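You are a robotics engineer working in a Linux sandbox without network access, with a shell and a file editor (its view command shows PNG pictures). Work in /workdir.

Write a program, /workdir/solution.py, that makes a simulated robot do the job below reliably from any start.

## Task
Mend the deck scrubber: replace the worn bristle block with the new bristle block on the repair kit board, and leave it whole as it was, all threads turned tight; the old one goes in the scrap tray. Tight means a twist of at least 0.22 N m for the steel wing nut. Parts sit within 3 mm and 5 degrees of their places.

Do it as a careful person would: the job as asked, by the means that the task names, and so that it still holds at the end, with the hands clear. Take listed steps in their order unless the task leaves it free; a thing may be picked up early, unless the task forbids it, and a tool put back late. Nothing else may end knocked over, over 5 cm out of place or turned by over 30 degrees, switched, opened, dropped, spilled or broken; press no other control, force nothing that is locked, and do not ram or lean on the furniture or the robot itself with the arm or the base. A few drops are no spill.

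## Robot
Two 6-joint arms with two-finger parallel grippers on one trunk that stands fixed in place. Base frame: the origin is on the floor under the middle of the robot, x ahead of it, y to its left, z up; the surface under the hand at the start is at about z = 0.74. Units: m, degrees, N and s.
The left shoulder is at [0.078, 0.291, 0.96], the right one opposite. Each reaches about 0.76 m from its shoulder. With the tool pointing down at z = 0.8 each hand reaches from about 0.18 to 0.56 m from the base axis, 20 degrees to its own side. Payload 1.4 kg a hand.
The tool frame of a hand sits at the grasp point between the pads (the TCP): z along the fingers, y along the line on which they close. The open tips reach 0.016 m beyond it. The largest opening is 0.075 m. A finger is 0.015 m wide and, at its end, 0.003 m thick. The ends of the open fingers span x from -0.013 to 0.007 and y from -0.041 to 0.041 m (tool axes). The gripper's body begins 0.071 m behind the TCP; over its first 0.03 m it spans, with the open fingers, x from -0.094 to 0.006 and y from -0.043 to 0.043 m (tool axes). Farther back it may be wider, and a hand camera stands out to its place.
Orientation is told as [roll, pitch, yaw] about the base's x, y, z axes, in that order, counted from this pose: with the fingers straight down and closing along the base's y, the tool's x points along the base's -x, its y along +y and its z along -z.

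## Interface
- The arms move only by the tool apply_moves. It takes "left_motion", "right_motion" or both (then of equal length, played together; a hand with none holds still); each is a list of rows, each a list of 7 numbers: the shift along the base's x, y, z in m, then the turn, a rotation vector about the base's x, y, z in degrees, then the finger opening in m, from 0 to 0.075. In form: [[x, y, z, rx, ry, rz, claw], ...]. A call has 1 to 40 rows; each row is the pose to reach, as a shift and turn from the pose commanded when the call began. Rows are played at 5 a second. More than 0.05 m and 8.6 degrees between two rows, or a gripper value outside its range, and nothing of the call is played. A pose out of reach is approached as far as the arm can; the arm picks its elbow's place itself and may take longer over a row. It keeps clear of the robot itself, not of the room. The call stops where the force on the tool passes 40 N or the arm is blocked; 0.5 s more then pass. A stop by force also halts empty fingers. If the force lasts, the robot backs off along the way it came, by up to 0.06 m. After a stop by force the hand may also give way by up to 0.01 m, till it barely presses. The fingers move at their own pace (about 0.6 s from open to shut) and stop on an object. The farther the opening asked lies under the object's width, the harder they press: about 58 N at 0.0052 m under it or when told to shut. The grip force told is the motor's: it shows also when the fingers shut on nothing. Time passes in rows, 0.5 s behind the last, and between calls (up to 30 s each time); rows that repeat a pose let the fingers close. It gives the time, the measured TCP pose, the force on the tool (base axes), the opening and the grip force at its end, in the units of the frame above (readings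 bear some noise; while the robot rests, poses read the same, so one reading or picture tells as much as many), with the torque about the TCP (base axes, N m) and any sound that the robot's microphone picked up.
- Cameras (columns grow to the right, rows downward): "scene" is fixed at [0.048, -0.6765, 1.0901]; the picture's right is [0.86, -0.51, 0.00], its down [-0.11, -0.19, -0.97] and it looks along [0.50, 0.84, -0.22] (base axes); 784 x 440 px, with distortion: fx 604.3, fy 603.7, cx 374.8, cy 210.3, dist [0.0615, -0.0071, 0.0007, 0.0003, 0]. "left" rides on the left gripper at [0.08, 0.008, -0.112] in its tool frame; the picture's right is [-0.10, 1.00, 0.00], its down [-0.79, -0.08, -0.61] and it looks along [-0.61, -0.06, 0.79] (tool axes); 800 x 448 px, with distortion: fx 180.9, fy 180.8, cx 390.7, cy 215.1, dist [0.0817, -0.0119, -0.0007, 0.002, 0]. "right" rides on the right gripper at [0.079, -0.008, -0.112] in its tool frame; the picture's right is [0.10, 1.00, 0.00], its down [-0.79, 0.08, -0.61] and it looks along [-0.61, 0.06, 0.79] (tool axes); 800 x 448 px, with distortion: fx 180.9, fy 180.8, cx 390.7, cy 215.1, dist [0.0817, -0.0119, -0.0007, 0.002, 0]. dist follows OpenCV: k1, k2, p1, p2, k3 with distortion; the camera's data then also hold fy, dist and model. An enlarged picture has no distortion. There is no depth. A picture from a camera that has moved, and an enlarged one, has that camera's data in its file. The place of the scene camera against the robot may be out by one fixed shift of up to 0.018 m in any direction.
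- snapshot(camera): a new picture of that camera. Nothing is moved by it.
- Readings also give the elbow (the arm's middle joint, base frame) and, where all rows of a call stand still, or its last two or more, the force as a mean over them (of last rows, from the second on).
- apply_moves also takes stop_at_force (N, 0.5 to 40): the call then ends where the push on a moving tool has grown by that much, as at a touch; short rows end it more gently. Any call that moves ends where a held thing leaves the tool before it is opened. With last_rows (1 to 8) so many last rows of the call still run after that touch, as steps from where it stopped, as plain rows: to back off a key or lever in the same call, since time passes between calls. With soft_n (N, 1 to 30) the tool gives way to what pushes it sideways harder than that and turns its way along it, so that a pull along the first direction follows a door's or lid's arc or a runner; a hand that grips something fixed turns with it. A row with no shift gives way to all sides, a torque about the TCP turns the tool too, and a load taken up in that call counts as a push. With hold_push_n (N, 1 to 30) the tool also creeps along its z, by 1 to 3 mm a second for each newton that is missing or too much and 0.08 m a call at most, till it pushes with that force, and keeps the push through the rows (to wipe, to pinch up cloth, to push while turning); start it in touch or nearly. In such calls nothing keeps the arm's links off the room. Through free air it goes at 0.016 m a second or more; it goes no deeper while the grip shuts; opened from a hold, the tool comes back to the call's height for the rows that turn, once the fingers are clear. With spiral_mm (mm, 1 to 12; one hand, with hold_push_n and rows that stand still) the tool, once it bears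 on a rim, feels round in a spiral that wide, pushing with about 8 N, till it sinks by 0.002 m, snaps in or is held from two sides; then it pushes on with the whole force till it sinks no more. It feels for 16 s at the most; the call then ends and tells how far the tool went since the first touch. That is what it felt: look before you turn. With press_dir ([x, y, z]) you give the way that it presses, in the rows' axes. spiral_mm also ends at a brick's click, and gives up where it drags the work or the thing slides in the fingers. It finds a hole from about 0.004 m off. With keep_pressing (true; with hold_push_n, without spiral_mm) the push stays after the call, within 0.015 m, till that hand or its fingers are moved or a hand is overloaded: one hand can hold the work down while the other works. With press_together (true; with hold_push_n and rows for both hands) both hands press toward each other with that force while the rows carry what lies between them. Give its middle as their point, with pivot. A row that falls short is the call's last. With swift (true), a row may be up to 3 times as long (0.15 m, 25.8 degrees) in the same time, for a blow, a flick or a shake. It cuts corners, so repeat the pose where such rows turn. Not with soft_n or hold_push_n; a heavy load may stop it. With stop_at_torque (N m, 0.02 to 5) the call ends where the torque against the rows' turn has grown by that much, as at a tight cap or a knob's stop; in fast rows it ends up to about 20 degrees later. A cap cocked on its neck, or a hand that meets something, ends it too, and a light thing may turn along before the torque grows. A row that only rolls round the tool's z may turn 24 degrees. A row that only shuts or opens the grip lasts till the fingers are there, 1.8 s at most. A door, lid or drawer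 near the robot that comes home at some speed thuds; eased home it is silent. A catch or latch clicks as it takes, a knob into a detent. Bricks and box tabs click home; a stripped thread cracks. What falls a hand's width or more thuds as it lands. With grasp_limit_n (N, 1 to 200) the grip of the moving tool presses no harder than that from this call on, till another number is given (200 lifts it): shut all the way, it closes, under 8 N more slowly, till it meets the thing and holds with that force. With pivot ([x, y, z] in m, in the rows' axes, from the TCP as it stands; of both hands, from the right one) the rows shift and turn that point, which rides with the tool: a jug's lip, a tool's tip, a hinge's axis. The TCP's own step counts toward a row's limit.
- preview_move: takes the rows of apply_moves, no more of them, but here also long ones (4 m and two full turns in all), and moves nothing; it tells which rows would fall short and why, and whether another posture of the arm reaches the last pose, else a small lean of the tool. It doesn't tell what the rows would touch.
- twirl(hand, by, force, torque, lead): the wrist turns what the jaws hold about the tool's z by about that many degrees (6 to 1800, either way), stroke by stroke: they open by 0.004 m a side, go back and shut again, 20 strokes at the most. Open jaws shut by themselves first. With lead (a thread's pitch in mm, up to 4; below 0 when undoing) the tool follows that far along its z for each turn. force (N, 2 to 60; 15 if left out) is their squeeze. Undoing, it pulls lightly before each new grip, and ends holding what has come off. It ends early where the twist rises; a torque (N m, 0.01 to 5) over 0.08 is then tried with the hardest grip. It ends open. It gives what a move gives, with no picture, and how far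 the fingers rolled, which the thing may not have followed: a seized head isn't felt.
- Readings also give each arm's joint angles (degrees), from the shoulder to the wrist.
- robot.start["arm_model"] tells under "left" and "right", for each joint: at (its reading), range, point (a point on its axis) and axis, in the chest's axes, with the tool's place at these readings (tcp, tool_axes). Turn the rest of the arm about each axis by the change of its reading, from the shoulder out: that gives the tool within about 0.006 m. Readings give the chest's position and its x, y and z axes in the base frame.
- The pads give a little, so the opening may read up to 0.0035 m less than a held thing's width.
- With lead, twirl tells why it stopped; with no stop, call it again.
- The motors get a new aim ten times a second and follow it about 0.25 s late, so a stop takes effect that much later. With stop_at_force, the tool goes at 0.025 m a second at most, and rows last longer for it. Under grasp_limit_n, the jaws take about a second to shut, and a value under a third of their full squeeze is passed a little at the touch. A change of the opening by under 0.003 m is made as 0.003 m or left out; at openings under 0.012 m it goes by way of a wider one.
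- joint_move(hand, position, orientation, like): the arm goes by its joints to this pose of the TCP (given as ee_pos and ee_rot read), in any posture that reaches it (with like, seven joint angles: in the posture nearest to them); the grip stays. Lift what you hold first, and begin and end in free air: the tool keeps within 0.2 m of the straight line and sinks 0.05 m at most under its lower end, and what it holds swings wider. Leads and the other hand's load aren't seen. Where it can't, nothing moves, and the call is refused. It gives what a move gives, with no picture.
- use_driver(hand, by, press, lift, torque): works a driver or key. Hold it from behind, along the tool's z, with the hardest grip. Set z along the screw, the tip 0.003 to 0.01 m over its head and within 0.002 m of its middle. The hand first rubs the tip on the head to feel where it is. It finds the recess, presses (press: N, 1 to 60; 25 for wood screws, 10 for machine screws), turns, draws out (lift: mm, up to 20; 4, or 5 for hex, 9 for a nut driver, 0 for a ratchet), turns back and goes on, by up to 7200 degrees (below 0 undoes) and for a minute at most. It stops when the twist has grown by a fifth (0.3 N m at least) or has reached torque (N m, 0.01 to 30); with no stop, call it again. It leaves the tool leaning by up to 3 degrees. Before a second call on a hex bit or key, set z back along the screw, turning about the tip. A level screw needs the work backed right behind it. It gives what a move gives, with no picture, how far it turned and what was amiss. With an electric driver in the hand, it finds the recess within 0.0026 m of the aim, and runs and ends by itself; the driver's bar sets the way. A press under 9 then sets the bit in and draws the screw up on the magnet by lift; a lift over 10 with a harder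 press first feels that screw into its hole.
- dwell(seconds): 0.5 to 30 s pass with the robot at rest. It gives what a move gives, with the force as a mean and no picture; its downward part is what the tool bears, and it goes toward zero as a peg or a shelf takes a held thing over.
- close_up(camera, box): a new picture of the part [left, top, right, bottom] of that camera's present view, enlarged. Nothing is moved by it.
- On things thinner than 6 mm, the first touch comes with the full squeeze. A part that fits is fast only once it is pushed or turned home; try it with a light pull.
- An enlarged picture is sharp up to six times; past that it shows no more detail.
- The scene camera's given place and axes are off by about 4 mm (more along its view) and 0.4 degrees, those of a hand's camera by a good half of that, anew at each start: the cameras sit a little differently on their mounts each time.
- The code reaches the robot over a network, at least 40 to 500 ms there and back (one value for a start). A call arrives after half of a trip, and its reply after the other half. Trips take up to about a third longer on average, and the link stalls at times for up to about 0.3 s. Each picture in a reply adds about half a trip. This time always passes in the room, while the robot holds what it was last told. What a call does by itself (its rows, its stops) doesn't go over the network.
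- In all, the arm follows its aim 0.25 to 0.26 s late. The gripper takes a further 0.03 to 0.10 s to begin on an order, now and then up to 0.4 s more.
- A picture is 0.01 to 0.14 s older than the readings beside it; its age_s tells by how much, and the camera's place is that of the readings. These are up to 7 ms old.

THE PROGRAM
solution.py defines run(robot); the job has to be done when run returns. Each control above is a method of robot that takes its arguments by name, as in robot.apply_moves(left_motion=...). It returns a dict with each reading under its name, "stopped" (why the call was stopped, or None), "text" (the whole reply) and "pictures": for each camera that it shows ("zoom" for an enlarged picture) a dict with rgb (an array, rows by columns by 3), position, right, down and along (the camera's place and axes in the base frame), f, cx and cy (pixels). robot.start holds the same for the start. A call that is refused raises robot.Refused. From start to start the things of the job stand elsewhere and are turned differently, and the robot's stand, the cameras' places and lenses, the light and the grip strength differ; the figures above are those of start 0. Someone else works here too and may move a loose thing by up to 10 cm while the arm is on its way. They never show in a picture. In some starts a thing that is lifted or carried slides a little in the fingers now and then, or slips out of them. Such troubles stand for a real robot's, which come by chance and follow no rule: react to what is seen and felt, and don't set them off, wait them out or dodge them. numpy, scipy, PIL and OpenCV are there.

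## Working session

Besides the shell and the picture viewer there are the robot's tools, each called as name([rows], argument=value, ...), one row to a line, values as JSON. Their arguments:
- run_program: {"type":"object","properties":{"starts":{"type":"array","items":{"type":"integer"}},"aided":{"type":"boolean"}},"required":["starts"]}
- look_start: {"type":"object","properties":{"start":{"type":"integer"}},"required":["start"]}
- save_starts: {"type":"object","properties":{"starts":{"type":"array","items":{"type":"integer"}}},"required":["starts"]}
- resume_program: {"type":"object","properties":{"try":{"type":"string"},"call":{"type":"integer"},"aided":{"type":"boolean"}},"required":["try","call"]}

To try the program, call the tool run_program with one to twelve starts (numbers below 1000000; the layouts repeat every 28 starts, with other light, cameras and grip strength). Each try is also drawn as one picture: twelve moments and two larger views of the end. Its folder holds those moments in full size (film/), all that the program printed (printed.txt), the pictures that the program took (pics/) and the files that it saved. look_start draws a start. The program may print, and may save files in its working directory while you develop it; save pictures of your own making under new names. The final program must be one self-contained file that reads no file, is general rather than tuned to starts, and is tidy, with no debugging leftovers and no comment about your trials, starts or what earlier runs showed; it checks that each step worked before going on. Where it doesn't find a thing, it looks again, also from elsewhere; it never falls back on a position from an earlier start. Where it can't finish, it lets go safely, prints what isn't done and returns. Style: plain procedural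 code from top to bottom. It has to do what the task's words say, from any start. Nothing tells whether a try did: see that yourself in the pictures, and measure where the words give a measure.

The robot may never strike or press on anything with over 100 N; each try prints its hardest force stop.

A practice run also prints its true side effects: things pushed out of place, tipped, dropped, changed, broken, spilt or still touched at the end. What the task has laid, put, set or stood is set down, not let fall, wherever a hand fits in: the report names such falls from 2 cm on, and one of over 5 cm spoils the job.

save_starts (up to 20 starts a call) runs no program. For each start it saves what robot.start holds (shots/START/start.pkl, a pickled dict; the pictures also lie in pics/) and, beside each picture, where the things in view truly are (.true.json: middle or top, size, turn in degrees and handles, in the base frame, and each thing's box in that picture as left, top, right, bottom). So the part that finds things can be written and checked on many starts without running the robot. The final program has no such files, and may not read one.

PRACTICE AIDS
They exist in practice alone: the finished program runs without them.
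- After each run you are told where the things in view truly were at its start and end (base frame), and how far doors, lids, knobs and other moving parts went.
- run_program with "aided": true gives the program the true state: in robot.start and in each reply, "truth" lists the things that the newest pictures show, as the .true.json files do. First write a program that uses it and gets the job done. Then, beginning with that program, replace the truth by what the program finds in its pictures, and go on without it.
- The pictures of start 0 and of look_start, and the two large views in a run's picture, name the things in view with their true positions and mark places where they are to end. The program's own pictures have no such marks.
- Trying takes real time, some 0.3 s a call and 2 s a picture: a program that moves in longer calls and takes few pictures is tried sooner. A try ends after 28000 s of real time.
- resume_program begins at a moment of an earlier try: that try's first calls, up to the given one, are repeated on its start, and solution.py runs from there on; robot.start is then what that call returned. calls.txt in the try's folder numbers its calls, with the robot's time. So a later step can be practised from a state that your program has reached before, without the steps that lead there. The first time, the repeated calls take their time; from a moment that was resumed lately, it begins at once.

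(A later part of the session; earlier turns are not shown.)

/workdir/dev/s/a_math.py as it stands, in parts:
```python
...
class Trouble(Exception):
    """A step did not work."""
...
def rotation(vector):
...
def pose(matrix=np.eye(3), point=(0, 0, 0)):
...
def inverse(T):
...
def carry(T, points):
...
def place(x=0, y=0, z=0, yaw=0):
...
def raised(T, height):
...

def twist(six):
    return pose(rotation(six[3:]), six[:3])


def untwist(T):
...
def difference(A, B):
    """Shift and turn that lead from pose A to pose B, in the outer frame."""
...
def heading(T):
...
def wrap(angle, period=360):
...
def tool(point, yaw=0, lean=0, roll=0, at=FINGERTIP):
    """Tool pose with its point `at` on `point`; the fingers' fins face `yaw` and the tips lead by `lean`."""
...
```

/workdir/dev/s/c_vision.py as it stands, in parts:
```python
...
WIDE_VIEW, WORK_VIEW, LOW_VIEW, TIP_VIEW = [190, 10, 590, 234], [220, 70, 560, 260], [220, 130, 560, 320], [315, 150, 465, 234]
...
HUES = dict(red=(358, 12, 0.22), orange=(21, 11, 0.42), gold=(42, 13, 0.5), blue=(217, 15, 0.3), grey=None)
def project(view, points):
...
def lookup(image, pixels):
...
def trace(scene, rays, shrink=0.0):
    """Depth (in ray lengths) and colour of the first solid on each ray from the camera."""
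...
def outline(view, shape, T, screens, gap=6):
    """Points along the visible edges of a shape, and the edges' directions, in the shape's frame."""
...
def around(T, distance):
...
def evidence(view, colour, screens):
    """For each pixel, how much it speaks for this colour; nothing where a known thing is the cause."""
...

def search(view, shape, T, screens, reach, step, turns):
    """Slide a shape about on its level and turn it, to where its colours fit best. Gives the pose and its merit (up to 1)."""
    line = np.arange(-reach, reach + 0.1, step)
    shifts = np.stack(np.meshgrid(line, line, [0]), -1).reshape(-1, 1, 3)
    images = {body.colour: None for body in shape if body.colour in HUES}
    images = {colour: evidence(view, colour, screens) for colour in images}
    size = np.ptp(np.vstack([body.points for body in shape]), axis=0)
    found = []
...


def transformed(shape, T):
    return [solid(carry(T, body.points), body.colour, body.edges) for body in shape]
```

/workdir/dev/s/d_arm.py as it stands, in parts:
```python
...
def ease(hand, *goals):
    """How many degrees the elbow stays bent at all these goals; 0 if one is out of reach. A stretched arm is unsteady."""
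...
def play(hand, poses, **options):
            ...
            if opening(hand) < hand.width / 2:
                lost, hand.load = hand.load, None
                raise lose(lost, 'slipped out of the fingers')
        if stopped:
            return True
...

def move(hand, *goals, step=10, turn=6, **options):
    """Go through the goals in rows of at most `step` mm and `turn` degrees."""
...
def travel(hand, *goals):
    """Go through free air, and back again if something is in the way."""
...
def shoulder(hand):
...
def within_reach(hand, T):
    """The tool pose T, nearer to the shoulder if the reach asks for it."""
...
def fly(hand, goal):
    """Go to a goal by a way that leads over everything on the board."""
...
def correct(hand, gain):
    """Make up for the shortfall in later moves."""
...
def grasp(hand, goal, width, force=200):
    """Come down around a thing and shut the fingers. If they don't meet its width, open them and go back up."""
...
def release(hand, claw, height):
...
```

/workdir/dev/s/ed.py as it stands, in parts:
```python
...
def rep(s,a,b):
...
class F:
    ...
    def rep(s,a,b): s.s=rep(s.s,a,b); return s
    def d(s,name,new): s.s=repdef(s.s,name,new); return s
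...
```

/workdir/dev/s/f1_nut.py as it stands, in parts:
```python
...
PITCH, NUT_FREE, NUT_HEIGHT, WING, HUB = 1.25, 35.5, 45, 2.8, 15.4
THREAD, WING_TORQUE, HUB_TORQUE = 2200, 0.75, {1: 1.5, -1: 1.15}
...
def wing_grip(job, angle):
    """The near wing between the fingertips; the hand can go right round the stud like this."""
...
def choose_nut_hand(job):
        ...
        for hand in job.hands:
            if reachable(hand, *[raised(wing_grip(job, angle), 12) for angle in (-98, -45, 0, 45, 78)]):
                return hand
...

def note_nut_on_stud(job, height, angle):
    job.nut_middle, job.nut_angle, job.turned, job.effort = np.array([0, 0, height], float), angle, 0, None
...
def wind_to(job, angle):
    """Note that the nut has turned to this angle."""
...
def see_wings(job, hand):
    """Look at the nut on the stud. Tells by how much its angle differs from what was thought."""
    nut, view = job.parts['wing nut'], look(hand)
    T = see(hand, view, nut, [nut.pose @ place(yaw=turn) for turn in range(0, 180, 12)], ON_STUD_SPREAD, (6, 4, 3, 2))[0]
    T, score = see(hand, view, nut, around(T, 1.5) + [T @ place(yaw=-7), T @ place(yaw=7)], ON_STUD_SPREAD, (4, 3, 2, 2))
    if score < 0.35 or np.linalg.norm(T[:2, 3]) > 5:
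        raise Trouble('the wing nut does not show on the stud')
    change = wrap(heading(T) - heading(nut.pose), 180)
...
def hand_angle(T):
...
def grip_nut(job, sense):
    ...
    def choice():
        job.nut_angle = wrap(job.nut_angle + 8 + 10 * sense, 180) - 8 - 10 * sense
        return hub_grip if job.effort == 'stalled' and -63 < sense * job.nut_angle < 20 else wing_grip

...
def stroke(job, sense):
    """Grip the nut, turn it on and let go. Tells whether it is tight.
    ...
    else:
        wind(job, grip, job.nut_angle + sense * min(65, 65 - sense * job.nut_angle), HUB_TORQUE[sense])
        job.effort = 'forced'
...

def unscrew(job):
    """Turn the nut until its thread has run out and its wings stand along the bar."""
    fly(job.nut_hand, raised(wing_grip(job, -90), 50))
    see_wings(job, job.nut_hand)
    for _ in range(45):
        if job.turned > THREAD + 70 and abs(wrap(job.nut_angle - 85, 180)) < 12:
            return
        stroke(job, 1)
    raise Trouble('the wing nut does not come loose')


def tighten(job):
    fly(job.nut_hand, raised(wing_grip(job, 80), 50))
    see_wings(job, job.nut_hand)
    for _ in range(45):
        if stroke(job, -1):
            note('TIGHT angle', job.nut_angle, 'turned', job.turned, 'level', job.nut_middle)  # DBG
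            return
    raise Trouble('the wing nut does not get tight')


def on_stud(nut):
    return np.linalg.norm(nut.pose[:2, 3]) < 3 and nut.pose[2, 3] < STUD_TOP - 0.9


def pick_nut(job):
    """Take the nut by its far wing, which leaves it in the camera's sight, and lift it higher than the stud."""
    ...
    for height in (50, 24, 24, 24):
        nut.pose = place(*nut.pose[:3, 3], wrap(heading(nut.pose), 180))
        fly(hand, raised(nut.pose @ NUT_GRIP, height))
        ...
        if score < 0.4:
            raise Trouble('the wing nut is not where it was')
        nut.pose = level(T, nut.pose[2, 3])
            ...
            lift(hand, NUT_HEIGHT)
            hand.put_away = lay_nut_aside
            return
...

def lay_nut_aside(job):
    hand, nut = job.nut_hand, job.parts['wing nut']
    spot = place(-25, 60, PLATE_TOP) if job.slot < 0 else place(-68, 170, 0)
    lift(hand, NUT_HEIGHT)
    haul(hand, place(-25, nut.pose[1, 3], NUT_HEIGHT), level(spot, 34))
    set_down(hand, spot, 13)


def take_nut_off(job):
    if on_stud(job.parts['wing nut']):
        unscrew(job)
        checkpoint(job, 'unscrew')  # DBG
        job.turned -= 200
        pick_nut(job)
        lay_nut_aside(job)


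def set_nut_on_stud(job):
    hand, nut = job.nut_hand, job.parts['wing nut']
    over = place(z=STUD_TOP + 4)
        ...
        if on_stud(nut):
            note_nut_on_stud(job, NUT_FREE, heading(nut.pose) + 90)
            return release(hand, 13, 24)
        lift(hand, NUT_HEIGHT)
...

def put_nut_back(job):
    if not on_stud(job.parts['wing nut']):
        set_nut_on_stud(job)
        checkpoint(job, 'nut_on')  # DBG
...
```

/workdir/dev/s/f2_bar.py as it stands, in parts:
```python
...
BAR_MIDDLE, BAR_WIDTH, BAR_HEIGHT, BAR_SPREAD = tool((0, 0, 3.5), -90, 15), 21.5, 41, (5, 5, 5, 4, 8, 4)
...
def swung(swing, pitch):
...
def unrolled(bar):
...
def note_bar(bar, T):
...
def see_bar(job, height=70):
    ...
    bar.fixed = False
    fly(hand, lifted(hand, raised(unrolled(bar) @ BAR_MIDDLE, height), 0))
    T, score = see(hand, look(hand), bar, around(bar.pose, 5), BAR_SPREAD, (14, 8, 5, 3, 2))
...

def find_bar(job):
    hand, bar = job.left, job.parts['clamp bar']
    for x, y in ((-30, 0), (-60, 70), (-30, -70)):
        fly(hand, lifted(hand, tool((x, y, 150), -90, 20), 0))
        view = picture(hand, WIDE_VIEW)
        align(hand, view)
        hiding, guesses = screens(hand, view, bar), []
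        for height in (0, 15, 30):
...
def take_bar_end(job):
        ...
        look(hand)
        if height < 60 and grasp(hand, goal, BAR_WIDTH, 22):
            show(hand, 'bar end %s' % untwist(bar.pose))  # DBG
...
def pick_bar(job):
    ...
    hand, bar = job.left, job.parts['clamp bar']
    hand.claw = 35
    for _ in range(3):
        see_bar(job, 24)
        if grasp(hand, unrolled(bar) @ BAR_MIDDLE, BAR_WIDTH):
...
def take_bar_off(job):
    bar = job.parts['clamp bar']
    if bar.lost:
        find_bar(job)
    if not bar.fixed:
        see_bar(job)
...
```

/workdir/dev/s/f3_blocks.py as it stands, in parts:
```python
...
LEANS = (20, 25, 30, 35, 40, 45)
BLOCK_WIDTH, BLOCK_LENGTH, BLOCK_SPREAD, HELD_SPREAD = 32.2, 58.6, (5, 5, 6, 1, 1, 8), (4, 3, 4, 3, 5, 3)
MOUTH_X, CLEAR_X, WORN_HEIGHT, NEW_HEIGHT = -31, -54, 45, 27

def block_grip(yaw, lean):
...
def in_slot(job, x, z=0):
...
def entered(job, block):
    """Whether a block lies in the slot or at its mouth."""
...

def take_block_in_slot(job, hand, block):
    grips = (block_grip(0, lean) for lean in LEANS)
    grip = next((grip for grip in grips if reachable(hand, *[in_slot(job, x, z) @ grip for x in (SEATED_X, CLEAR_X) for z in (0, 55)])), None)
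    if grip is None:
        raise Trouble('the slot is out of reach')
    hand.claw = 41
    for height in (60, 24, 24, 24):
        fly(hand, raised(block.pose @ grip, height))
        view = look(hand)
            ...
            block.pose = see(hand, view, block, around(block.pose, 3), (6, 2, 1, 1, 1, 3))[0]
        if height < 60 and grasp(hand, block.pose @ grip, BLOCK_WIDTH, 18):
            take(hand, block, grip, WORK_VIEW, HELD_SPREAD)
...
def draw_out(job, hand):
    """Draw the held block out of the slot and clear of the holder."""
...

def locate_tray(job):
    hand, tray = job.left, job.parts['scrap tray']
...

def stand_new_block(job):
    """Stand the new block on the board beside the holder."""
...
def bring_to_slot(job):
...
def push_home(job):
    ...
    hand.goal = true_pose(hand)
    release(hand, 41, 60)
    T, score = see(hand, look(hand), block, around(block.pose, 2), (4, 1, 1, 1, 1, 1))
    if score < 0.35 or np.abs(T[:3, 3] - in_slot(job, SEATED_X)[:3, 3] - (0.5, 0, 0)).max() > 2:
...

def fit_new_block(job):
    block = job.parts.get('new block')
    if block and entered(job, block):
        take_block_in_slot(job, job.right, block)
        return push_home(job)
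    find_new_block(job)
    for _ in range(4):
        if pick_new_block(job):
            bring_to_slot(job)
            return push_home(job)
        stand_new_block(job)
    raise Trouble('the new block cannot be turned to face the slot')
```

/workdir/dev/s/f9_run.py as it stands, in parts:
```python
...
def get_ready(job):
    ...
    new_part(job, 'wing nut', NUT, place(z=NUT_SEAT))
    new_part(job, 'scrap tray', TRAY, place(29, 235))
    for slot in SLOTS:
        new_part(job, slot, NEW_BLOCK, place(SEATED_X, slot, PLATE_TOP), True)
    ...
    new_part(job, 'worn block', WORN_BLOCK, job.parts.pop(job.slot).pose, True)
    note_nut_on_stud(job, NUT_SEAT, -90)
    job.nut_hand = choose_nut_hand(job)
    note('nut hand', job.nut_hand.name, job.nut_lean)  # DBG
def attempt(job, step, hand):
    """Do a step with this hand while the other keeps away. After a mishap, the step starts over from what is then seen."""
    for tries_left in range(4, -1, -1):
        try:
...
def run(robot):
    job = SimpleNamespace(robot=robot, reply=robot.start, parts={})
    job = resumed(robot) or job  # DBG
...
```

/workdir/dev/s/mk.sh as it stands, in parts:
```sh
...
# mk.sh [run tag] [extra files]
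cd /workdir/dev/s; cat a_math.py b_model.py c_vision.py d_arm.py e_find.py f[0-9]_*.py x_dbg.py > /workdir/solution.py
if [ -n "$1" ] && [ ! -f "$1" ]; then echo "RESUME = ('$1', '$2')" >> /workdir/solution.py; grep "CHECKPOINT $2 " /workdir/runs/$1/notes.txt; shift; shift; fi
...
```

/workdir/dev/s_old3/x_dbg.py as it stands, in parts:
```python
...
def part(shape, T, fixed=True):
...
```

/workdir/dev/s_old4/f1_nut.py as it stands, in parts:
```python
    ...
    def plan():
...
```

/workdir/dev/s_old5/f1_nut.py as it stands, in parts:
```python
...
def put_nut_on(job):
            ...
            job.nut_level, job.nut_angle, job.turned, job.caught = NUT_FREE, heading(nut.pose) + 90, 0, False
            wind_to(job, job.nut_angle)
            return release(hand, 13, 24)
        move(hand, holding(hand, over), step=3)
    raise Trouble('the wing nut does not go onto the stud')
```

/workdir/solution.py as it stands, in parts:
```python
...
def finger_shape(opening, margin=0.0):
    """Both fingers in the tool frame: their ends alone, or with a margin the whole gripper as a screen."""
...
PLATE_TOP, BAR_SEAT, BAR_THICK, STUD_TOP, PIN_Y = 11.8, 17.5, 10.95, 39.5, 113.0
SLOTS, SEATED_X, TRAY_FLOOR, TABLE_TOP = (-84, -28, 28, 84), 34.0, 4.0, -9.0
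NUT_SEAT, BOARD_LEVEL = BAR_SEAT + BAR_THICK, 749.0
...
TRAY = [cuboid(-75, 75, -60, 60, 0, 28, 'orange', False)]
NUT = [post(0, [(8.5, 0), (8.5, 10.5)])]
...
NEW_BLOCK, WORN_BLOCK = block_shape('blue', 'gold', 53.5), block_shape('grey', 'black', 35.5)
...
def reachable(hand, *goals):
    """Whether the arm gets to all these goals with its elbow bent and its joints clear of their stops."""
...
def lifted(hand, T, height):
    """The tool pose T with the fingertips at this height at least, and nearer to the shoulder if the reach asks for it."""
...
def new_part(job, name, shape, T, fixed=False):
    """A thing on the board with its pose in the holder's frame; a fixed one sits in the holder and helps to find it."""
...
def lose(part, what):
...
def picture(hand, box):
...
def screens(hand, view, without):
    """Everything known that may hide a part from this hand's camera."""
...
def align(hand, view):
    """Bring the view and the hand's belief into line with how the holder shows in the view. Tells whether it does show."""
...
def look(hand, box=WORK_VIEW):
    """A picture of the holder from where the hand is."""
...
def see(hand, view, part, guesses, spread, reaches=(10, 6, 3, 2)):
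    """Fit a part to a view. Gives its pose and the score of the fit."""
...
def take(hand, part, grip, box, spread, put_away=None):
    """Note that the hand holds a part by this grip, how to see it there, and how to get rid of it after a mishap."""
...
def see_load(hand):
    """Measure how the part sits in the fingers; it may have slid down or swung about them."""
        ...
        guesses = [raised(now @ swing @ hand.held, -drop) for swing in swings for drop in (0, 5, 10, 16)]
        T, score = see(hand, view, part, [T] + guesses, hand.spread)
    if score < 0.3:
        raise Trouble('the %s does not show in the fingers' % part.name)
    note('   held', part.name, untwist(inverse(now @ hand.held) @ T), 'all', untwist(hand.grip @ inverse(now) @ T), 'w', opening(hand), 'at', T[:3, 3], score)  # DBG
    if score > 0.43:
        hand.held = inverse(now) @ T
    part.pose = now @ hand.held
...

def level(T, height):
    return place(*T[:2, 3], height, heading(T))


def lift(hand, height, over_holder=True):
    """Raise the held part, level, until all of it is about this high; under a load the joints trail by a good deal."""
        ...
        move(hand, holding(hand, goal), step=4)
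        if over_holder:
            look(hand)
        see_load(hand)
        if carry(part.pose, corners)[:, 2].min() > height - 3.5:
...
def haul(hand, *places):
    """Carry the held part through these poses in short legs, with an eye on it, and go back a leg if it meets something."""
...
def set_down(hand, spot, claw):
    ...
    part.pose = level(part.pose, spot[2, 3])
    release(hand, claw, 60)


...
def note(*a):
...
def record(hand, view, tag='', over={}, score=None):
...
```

View /tmp/m.png

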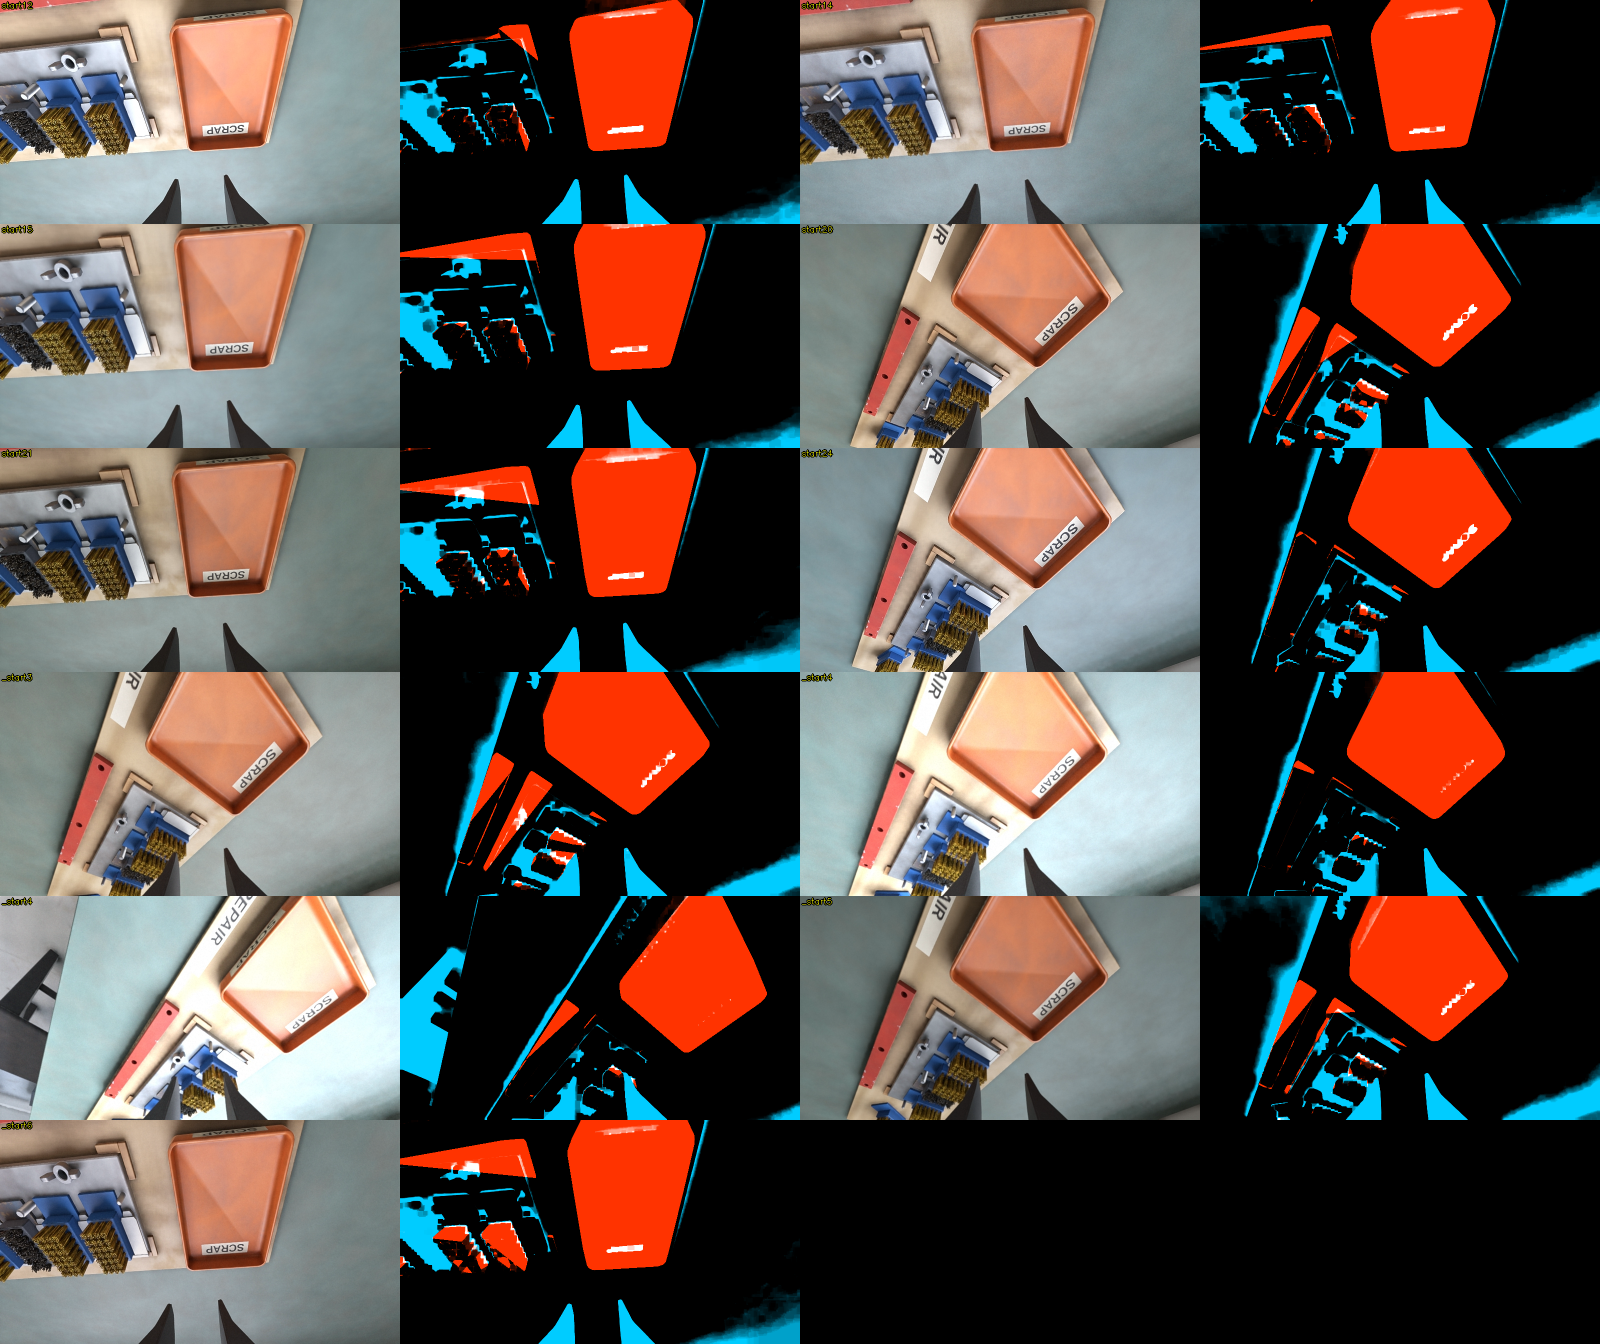

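```bash
cd /workdir/dev/s; cat > /tmp/e3.py <<'E'
exec(open('/workdir/dev/s/ed.py').read())
with F('a_math.py') as f:
    f.rep('''def twist(six):''', '''def level(T, height):
    return place(*T[:2, 3], height, heading(T))


def twist(six):''')
with F('c_vision.py') as f:
    f.rep('''    line = np.arange(-reach, reach + 0.1, step)
    shifts = np.stack(np.meshgrid(line, line, [0]), -1).reshape(-1, 1, 3)
    images = {body.colour: None for body in shape if body.colour in HUES}
    images = {colour: evidence(view, colour, screens) for colour in images}
''','''    shifts = lattice(reach, reach, step)[:, None]
    images = {colour: evidence(view, colour, screens) for colour in HUES if any(body.colour == colour for body in shape)}
''')
    f.rep('''def search(view,''','''def lattice(x, y, step):
    """Points on a level, up to x and y from the origin."""
    return np.stack(np.meshgrid(*[np.arange(-(half // step), half // step + 1) * step for half in (x, y)], [0]), -1).reshape(-1, 3)


def search(view,''')
    f.rep('''def transformed(''','''def edge_merits(view, shape, T, shifts):
    """For each shift of a shape from T, how well the picture's edges run along its outline."""
    if 'grain' not in view:
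        grey = cv2.GaussianBlur(np.sqrt(view['rgb'].mean(2) / 255), (0, 0), 1)
        slope = np.gradient(grey, axis=1) + 1j * np.gradient(grey, axis=0)
        grain = -slope ** 2 / (np.abs(slope) ** 2 + 0.012 ** 2)
        view['grain'] = cv2.GaussianBlur(grain.real, (0, 0), 1) + 1j * cv2.GaussianBlur(grain.imag, (0, 0), 1)
    seen = view['frame'] @ T
    points, directions = outline(view, shape, seen, [], 4)
    along = (project(view, carry(seen, points + 0.1 * directions)) - project(view, carry(seen, points))) @ (1, 1j)
    grain = lookup(view['grain'], project(view, carry(view['frame'], carry(T, points) + shifts[:, None])))
    return (grain * np.exp(-2j * np.angle(along))).real.sum(1) / (len(points) + 10)


def transformed(''')
with F('d_arm.py') as f:
    f.rep('''                lost, hand.load = hand.load, None
''','''                lost, hand.load = hand.load, None
                lost.pose = resting(job, lost, lost.pose)
''')
with F('e_find.py') as f:
    f.s += '''# ---------------------------------------------------------------- finding loose things

def heights(job, part, points):
    """How high the other things reach under these points."""
    far = 1e6
    scene = [(other.shape, raised(other.pose, -far)) for other in job.parts.values() if other is not part and not other.lost]
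    return np.maximum(far * (1 - trace(scene, np.c_[points[:, :2], np.full(len(points), -far)])[0]), TABLE_TOP)


def resting(job, part, T):
    """The pose in which a part comes to lie when it is let down at T: with its middle as low as its base allows."""
    base = lattice(*part.shape[0].points.max(0)[:2] * 0.88, 3)
    floor = heights(job, part, carry(level(T, 0), base))
    height, along, across = linprog([1, 0, 0], -np.c_[np.ones(len(base)), base[:, :2]], -floor, bounds=(None, None)).x
    return level(T, height) @ pose(rotation(np.degrees(np.arctan([across, -along, 0]))))


def views_of(hand, part):
    """Pictures from above of the place where a part was, and then of the places beside it; each with its place."""
    x, y, _ = part.pose[:3, 3] - shoulder(hand)
    there = place(*part.pose[:2, 3], 0, np.degrees(np.arctan2(y, x)))
    for x, y in ((0, 0), (-30, 70), (-30, -70), (70, 0), (-80, 0)):
        fly(hand, within_reach(hand, there @ tool((x - 20, y, 125 if part.shape is NUT else 155), 0, 15)))
        view = picture(hand, WIDE_VIEW)
        align(hand, view)
        yield view, there @ place(x, y)


def turn_step(part):
    return 1600 / np.ptp(part.shape[0].points, axis=0).max()


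def nearby(hand, view, part, T):
    """Where a part's colours fit best close to T, either way round, and the merit of that."""
    hiding, turns = screens(hand, view, part), np.arange(-4, 5) * 0.3 * turn_step(part)
    return max((search(view, part.shape, T @ place(yaw=flip), hiding, 22, 2, turns) for flip in (0, 180)), key=lambda found: found[1])


def by_colour(hand, view, part, there):
    """Poses in which a coloured part may lie."""
    T = search(view, part.shape, raised(there, 8), screens(hand, view, part), 150, 8, np.arange(0, 360, turn_step(part)))[0]
    found = [nearby(hand, view, part, level(T, height)) for height in (0, 12, 25)]
    note('   merits', np.array([merit for _, merit in found]))  # DBG
    return [resting(hand.job, part, guess) for T, merit in found if merit > 0.2 for guess in around(T, 3)]


def by_edges(hand, view, part, there):
    """Poses in which a small steel part may lie."""
    shifts, found = lattice(60, 60, 1.5), []
    shifts[:, 2] = heights(hand.job, part, there[:3, 3] + shifts)
    for turn in range(0, 180, 12):
        T = place(*there[:3, 3], turn)
        merits = edge_merits(view, part.shape, T, shifts)
        found.append((merits.max(), place(*shifts[merits.argmax()]) @ T))
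    note('   merits', np.array([merit for merit, _ in found]))  # DBG
    return [T for _, T in sorted(found, key=lambda entry: -entry[0])[:8]]


def find(hand, part, means, *seats):
    """Look for a part that is not where it was thought to be; it may also sit in one of these seats."""
    for view, there in views_of(hand, part):
        guesses = [part.pose, *seats, *means(hand, view, part, there)]
        T, score = see(hand, view, part, guesses, (4, 4, 0.5, 1, 1, 4), (8, 5, 3, 2))
        if score > 0.42:
            part.pose, part.lost = T, False
            return
    raise Trouble('the %s is nowhere to be seen' % part.name)
'''
with F('f0_carry.py') as f:
    f.d('level', '')
    f.rep('''        T, score = see(hand, view, part, [T] + guesses, hand.spread)
''','''        T = see(hand, view, part, [T] + guesses, hand.spread)[0]
        T, score = see(hand, view, part, around(T, 2) + [raised(T, 3), raised(T, -3)], hand.spread)
''')
    f.rep("    if score > 0.43:\n", "    if score > 0.43 or np.linalg.norm(T[:3, 3] - part.pose[:3, 3]) > 8:\n")
    f.rep('''        if over_holder:
            look(hand)
''','''        if over_holder:
            align(hand, picture(hand, WORK_VIEW))
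''')
    f.rep('''    release(hand, claw, 60)
''','''    release(hand, claw, 55)
    T, score = see(hand, picture(hand, WORK_VIEW), part, around(part.pose, 4), (5, 5, 5, 2, 2, 8))
    if score < 0.33 or np.linalg.norm(T[:3, 3] - part.pose[:3, 3]) > 16:
        raise lose(part, 'does not lie where it was put')
''')
with F('f1_nut.py') as f:
    f.rep("if reachable(hand, *[raised(wing_grip(job, angle), 12) for angle in (-98, -45, 0, 45, 78)]):",
          "if ease(hand, *[raised(wing_grip(job, angle), 12) for angle in (-98, -45, 0, 45, 78)]) > 30:")
    f.d('note_nut_on_stud', '')
    f.rep('''    nut, view = job.parts['wing nut'], look(hand)
''','''    wind_to(job, job.nut_angle)
    nut, view = job.parts['wing nut'], look(hand)
''')
    f.rep("raise Trouble('the wing nut does not show on the stud')", "raise lose(nut, 'does not show on the stud')")
    f.rep("-63 < sense * job.nut_angle < 20", "-63 < sense * job.nut_angle < 42")
    f.rep("job.nut_angle + sense * min(65, 65 - sense * job.nut_angle)", "sense * min(sense * job.nut_angle + 65, 69)")
    f.d('unscrew', '''
def unscrew(job):
    """Turn the nut until its thread has run out and its wings stand along the bar."""
    fly(job.nut_hand, raised(wing_grip(job, -90), 50))
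    see_wings(job, job.nut_hand)
    progress = []
    while job.turned < THREAD + 70 or abs(wrap(job.nut_angle - 85, 180)) > 12:
        progress.append(job.turned)
        if len(progress) > 30 or len(progress) > 5 and progress[-1] < progress[-6] + 20:
            raise Trouble('the wing nut does not come loose')
        stroke(job, 1)
    job.turned -= 200
''')
    f.d('tighten', '''
def tighten(job):
    """Turn the nut down until it is tight. If it binds high up on the stud it sits askew, and is turned back first."""
    fly(job.nut_hand, raised(wing_grip(job, 80), 50))
    see_wings(job, job.nut_hand)
    for _ in range(25):
        if job.effort and job.nut_middle[2] > NUT_SEAT + 4:
            job.effort = None
            stroke(job, 1)
        elif stroke(job, -1):
            note('TIGHT angle', job.nut_angle, 'turned', job.turned, 'level', job.nut_middle)  # DBG
            return
    raise Trouble('the wing nut does not get tight')
''')
    f.rep("nut.pose = place(*nut.pose[:3, 3], wrap(heading(nut.pose), 180))", "nut.pose = place(*nut.pose[:3, 3], wrap(heading(nut.pose) - 75, 180) + 75)")
    f.rep("raise Trouble('the wing nut is not where it was')", "raise lose(nut, 'is not where it was')")
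    f.rep('''def pick_nut(job):''', '''def find_nut(job):
    nut = job.parts['wing nut']
    if nut.lost:
        find(job.nut_hand, nut, by_edges, *[place(z=job.nut_middle[2], yaw=turn) for turn in range(0, 180, 15)])


def nut_spot(job):
    """A place for the nut that is out of the way of the bar and the blocks."""
    return place(-25, 60, PLATE_TOP) if job.slot < 0 else place(-68, 170, 0)


def pick_nut(job):''')
    f.d('lay_nut_aside', '''
def lay_nut_aside(job):
    hand, nut = job.nut_hand, job.parts['wing nut']
    lift(hand, NUT_HEIGHT)
    haul(hand, place(-25, nut.pose[1, 3], NUT_HEIGHT), level(nut_spot(job), 34))
    set_down(hand, nut_spot(job), 13)
''')
    f.d('take_nut_off', '''
def take_nut_off(job):
    nut = job.parts['wing nut']
    find_nut(job)
    if on_stud(nut):
        unscrew(job)
        checkpoint(job, 'unscrew')  # DBG
    if np.linalg.norm(nut.pose[:3, 3] - nut_spot(job)[:3, 3]) > 10:
        pick_nut(job)
        lay_nut_aside(job)
''')
    f.rep("            note_nut_on_stud(job, NUT_FREE, heading(nut.pose) + 90)\n", "")
    f.rep('''def put_nut_back(job):
''','''def put_nut_back(job):
    find_nut(job)
''')
with F('f2_bar.py') as f:
    f.rep("fly(hand, lifted(hand, raised(unrolled(bar) @ BAR_MIDDLE, height), 0))", "fly(hand, within_reach(hand, raised(unrolled(bar) @ BAR_MIDDLE, height)))")
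    f.d('find_bar', '''
def find_bar(job):
    bar = job.parts['clamp bar']
    if bar.lost:
        find(job.left, bar, by_colour, swung(0, 0))
        note_bar(bar, bar.pose)
''')
    f.rep("grasp(hand, goal, BAR_WIDTH, 22)", "grasp(hand, goal, BAR_WIDTH + 1, 22)")
    f.rep('''    hand.claw = 35
    for _ in range(3):
''','''    for hand.claw in (35, 29, 29):
''')
    f.s = f.s.replace('''    if bar.lost:
        find_bar(job)
''','''    find_bar(job)
''')
with F('f3_blocks.py') as f:
    f.rep('''def take_block_in_slot(job, hand, block):
    grips = (block_grip(0, lean) for lean in LEANS)
    grip = next((grip for grip in grips if reachable(hand, *[in_slot(job, x, z) @ grip for x in (SEATED_X, CLEAR_X) for z in (0, 55)])), None)
    if grip is None:
        raise Trouble('the slot is out of reach')
    hand.claw = 41
    for height in (60, 24, 24, 24):
''','''def slot_ease(job, hand, lean):
    return ease(hand, *[in_slot(job, x, z) @ block_grip(0, lean) for x, z in ((SEATED_X + 10, 0), (SEATED_X, 45), (CLEAR_X, 35))])


def easiest(options):
    """The first of the options at which the arm is at ease, or else the best of them."""
    option = max(options, key=lambda option: min(options[option], 42))
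    if options[option] < 25:
        raise Trouble('a block is out of reach')
    return option


def take_block_in_slot(job, hand, block):
    grip, hand.claw = block_grip(0, easiest({lean: slot_ease(job, hand, lean) for lean in LEANS})), 41
    for height in (48, 24, 24, 24):
''')
    f.rep("        if height < 60 and grasp(hand, block.pose @ grip, BLOCK_WIDTH, 18):", "        if height < 48 and grasp(hand, block.pose @ grip, BLOCK_WIDTH, 18):")
    i, j = f.s.index('def locate_tray'), f.s.index('def stand_new_block')
    f.s = f.s[:i] + '''def claw_for(yaw):
    return 72 if yaw % 180 else 48


def comfort(job, hand, block, T, yaw, lean):
    """The arm's ease at a grip on a block that lies at T; 0 if the open hand or its camera would come too near to anything."""
    goal = T @ block_grip(yaw, lean)
    fingers = np.vstack([body.points for body in finger_shape(claw_for(yaw))])
    body = [(x, y, z) for x in (-94, -40, 6) for y in (-43, 0, 43) for z in (-71, -100)]
    camera = [(x, y, z) for x in (40, 70, 98) for y in (-28, 0, 28) for z in (-95, -130)]
    points = carry(goal, np.vstack([fingers, body, camera]))
    gaps = [(carry(inverse(other.pose), points) @ body.planes[:, :3].T + body.planes[:, 3]).max(1).min()
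            for other in job.parts.values() if other is not block and not other.lost for body in other.shape]
    return ease(hand, goal, raised(goal, 52)) if min(*gaps, points[:, 2].min() - TABLE_TOP) > 3 else 0


def block_grips(job, hand, block):
    return {(yaw, lean): comfort(job, hand, block, block.pose, yaw, lean) for lean in LEANS for yaw in (0, 180, 90, -90)}


def find_block(job, hand, block):
    if block.lost:
        find(hand, block, by_colour, *[in_slot(job, x) for x in range(MOUTH_X, 38, 6)])


def still_there(hand, block):
    """Look at a block from close by. Tells whether it lies about where it was thought to."""
    view = picture(hand, WORK_VIEW)
    T, merit = nearby(hand, view, block, block.pose)
    T, score = see(hand, view, block, around(T, 2.5), BLOCK_SPREAD, (8, 5, 3, 2))
    note('   merit', merit)  # DBG
    if merit < 0.2 or score < 0.35:
        raise lose(block, 'is not where it was')
    shift, block.pose = np.linalg.norm(difference(block.pose, T)), T
    return shift < 20


def pick_block(job, hand, block, plan, put_away):
    """Take a block that lies free, by the grip that `plan` chooses."""
    for _ in range(3):
        yaw, lean = plan(job)
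        note('plan', yaw, lean, heading(job.stand), job.regrip)  # DBG
        grip, hand.claw = block_grip(yaw, lean), claw_for(yaw)
        fly(hand, within_reach(hand, raised(block.pose @ grip, 80)))
        if not still_there(hand, block):
            continue
        travel(hand, raised(block.pose @ grip, 52))
        if not still_there(hand, block):
            continue
        correct(hand, 0.8)
        move(hand, raised(block.pose @ grip, 28), step=8)
        if grasp(hand, block.pose @ grip, BLOCK_LENGTH if yaw % 180 else BLOCK_WIDTH):
            take(hand, block, grip, WORK_VIEW, HELD_SPREAD, put_away)
            return see_load(hand)
    raise Trouble('the fingers do not get hold of the %s' % block.name)


def find_tray(job):
    hand, tray = job.left, job.parts['scrap tray']
    for view, there in views_of(hand, tray):
        T = place(*there[:3, 3])
        for reach, step, turns in ((150, 10, range(-90, 90, 15)), (12, 2, range(-12, 13, 3))):
            T, merit = search(view, TRAY, T, screens(hand, view, tray), reach, step, turns)
        note('tray', untwist(T), merit)  # DBG
        record(hand, view, 'tray', {tray.name: T}, merit)  # DBG
        if merit > 0.5:
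            tray.pose, tray.lost = place(*T[:3, 3], wrap(heading(T), 180)), False
            return
    raise Trouble('the scrap tray is nowhere to be seen')


def in_tray(job, block):
    corners = carry(inverse(job.parts['scrap tray'].pose) @ block.pose, block.shape[0].points)
    return (np.abs(corners) < (78, 63, 20)).all()


def lay_in_tray(job):
    hand, worn = job.left, job.left.load
    along_hand = place(yaw=-hand_angle(hand.grip))
    spot = raised(job.parts['scrap tray'].pose, TRAY_FLOOR) @ along_hand
    lift(hand, WORN_HEIGHT, worn.pose[1, 3] < 80)
    if worn.pose[1, 3] < 150:
        haul(hand, place(CLEAR_X, 165, WORN_HEIGHT) @ along_hand)
    haul(hand, level(spot, WORN_HEIGHT - 3))
    set_down(hand, spot, min(75, hand.width + 14))


def scrap_worn_block(job):
    hand, worn = job.left, job.parts['worn block']
    find_tray(job)
    find_block(job, hand, worn)
    if entered(job, worn):
        take_block_in_slot(job, hand, worn)
        draw_out(job, hand)
        hand.put_away = lay_in_tray
        lay_in_tray(job)
    elif not in_tray(job, worn):
        pick_block(job, hand, worn, lambda job: easiest(block_grips(job, hand, worn)), lay_in_tray)
        lay_in_tray(job)


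def plan_new_block(job):
    """A grip on the new block that serves for the slot; or else one by which it can be stood, better turned, beside the holder."""
    hand, block = job.right, job.parts['new block']
    grips = block_grips(job, hand, block)
    direct = {(0, lean): min(grips[0, lean], slot_ease(job, hand, lean)) for lean in LEANS}
    for bend in (34, 26):
        job.stand, job.regrip = STAND, max(direct.values()) < bend
        if not job.regrip:
            return easiest(direct)
        for turn in sorted(range(-150, 151, 15), key=abs):
            job.stand = STAND @ place(yaw=turn)
            for grip in grips:
                if grips[grip] > bend and comfort(job, hand, block, job.stand, *grip) > bend:
                    return grip
    raise Trouble('the new block is out of reach')


''' + f.s[j:]
    f.rep("MOUTH_X, CLEAR_X, WORN_HEIGHT, NEW_HEIGHT = -31, -54, 45, 27", "MOUTH_X, CLEAR_X, WORN_HEIGHT, NEW_HEIGHT, STAND = -31, -54, 45, 27, place(-38, -205)")
    f.rep("    release(hand, 41, 60)\n", "    release(hand, 41, 48)\n")
    f.d('fit_new_block', '''
def fit_new_block(job):
    hand, block = job.right, job.parts['new block']
    find_block(job, hand, block)
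    if entered(job, block):
        take_block_in_slot(job, hand, block)
        return push_home(job)
    for _ in range(4):
        pick_block(job, hand, block, plan_new_block, stand_new_block)
        lift(hand, max(NEW_HEIGHT, block.pose[2, 3] + 8), False)
        if not job.regrip:
            bring_to_slot(job)
            return push_home(job)
        stand_new_block(job)
    raise Trouble('the new block cannot be turned to face the slot')
''')
with F('f9_run.py') as f:
    f.rep('''    new_part(job, 'scrap tray', TRAY, place(29, 235))
''','''    new_part(job, 'scrap tray', TRAY, place(20, 220)).lost = True
    new_part(job, 'new block', NEW_BLOCK, place(20, -220)).lost = True
''')
    f.rep("    note_nut_on_stud(job, NUT_SEAT, -90)\n", "")
    f.rep("    job = SimpleNamespace(robot=robot, reply=robot.start, parts={})", """    job = SimpleNamespace(robot=robot, reply=robot.start, parts={}, stand=STAND, regrip=False,
                          nut_middle=np.array([0, 0, NUT_SEAT]), nut_angle=-90, turned=0, effort=None)""")
    f.rep("range(4, -1, -1)", "range(6, -1, -1)")
E
python3 /tmp/e3.py && ./mk.sh && python3 undef.py /workdir/solution.py; sed -n '/^def stand_new_block/,/^def push_home/p' f3_blocks.py
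```

```text
def stand_new_block(job):
    """Stand the new block on the board beside the holder."""
    hand, block = job.right, job.parts['new block']
    if entered(job, block):
        draw_out(job, hand)
    if block.pose[1, 3] > -150 and block.pose[0, 3] < -35:
        haul(hand, place(CLEAR_X, -180, NEW_HEIGHT))
    haul(hand, level(job.stand, NEW_HEIGHT))
    set_down(hand, job.stand, min(75, hand.width + 14))


def bring_to_slot(job):
    hand, block = job.right, job.parts['new block']
    for y, box in ((min(block.pose[1, 3], -185), None), (-150, WIDE_VIEW), (job.slot, WORK_VIEW)):
        haul(hand, place(CLEAR_X, y, NEW_HEIGHT))
        check_grip(hand)
        if box:
            look(hand, box)
    for x, z in ((CLEAR_X + 10, 8), (MOUTH_X, 5)):
        settle(hand, holding(hand, in_slot(job, x, z)), 0.8)
        look(hand)
        see_load(hand)
        check_grip(hand)
    move(hand, holding(hand, in_slot(job, MOUTH_X, -1)), step=2)
    jaws(hand, 0, 15)


def push_home(job):Sorry: IndentationError: unexpected indent (solution.py, line 1258)
```

```bash
cd /workdir/dev/s; ls -la; sed -n 1235,1275p /workdir/solution.py
```

```text
total 192
drwxr-xr-x 3 agent agent  4096 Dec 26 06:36 .
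drwxr-xr-x 7 agent agent  4096 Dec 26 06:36 ..
-rw-r--r-- 1 agent agent  4252 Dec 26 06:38 a_math.py
-rw-r--r-- 1 agent agent  4157 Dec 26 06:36 b_model.py
-rw-r--r-- 1 agent agent 12552 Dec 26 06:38 c_vision.py
-rw-r--r-- 1 agent agent  9396 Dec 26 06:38 d_arm.py
-rw-r--r-- 1 agent agent  9080 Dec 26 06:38 e_find.py
-rw-r--r-- 1 agent agent   627 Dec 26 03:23 ed.py
-rw-r--r-- 1 agent agent  4771 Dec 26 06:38 f0_carry.py
-rw-r--r-- 1 agent agent  9813 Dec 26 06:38 f1_nut.py
-rw-r--r-- 1 agent agent  7751 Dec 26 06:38 f2_bar.py
-rw-r--r-- 1 agent agent 10100 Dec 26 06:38 f3_blocks.py
-rw-r--r-- 1 agent agent  2912 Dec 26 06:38 f9_run.py
-rw-r--r-- 1 agent agent   585 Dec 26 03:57 jumps.py
-rwxr-xr-x 1 agent agent   420 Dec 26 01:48 mk.sh
-rwxr-xr-x 1 agent agent   190 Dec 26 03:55 n.sh
drwxr-xr-x 2 agent agent  4096 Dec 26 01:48 old
-rw-r--r-- 1 agent agent   263 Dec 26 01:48 ov.py
-rw-r--r-- 1 agent agent  1924 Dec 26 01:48 pre.py
-rw-r--r-- 1 agent agent   608 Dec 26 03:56 rw.py
-rw-r--r-- 1 agent agent  1541 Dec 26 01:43 t1.py
-rw-r--r-- 1 agent agent  1105 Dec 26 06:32 t10.py
-rw-r--r-- 1 agent agent   412 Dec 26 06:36 t11.py
-rw-r--r-- 1 agent agent   575 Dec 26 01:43 t2.py
-rw-r--r-- 1 agent agent  1040 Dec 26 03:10 t3.py
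-rw-r--r-- 1 agent agent  1965 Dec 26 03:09 t4.py
-rw-r--r-- 1 agent agent  2034 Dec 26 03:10 t5.py
-rw-r--r-- 1 agent agent  1799 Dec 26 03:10 t6.py
-rw-r--r-- 1 agent agent   875 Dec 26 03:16 t7.py
-rw-r--r-- 1 agent agent  1058 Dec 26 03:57 t8.py
-rw-r--r-- 1 agent agent  1065 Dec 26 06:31 t9.py
-rw-r--r-- 1 agent agent   872 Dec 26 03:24 undef.py
-rw-r--r-- 1 agent agent  3880 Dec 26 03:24 x_dbg.py
    bar.pose, bar.lost = T @ place(yaw=180 * (T[1, 1] < 0)), False
    bar.fixed = in_place(bar)
    if bar.fixed:
        bar.pose = swung(0, 0)


def see_bar(job, height=70):
    hand, bar = job.left, job.parts['clamp bar']
    bar.fixed = False
    fly(hand, within_reach(hand, raised(unrolled(bar) @ BAR_MIDDLE, height)))
    T, score = see(hand, look(hand), bar, around(bar.pose, 5), BAR_SPREAD, (14, 8, 5, 3, 2))
    if score < 0.55:
        raise lose(bar, 'is not where it was')
    note_bar(bar, T)


def find_bar(job):
    bar = job.parts['clamp bar']
    if bar.lost:
        find(job.left, bar, by_colour, swung(0, 0))
        note_bar(bar, bar.pose)


            T = search(view, BAR, place(x, y, height), hiding, 150, 6, range(-90, 90, 6))[0]
            T = search(view, BAR, T, hiding, 12, 2, range(-6, 7, 2))[0]
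            guesses += [T @ pose(rotation([pitch, 0, 0])) for pitch in (-8, 0, 8)]
        T, score = see(hand, view, bar, guesses, (10, 10, 15, 8, 10, 5), (14, 8, 5, 3, 2))
        if score > 0.5:
            return note_bar(bar, T)
    raise Trouble('the clamp bar is nowhere to be seen')


def take_bar_end(job):
    """Take the bar's end so lightly that its other end stays down. Gives the stance in which it was taken."""
    hand, bar = job.left, job.parts['clamp bar']
    stance = stance_of(bar)
    goal, hand.claw = raised(unrolled(bar) @ end_grip(stance[2]), 0 if bar.fixed else -1 - 11 * abs(bar.pose[2, 0])), 33
    for height in (60, 24, 24, 24):
        fly(hand, raised(goal, height))
        look(hand)
        if height < 60 and grasp(hand, goal, BAR_WIDTH + 1, 22):
```

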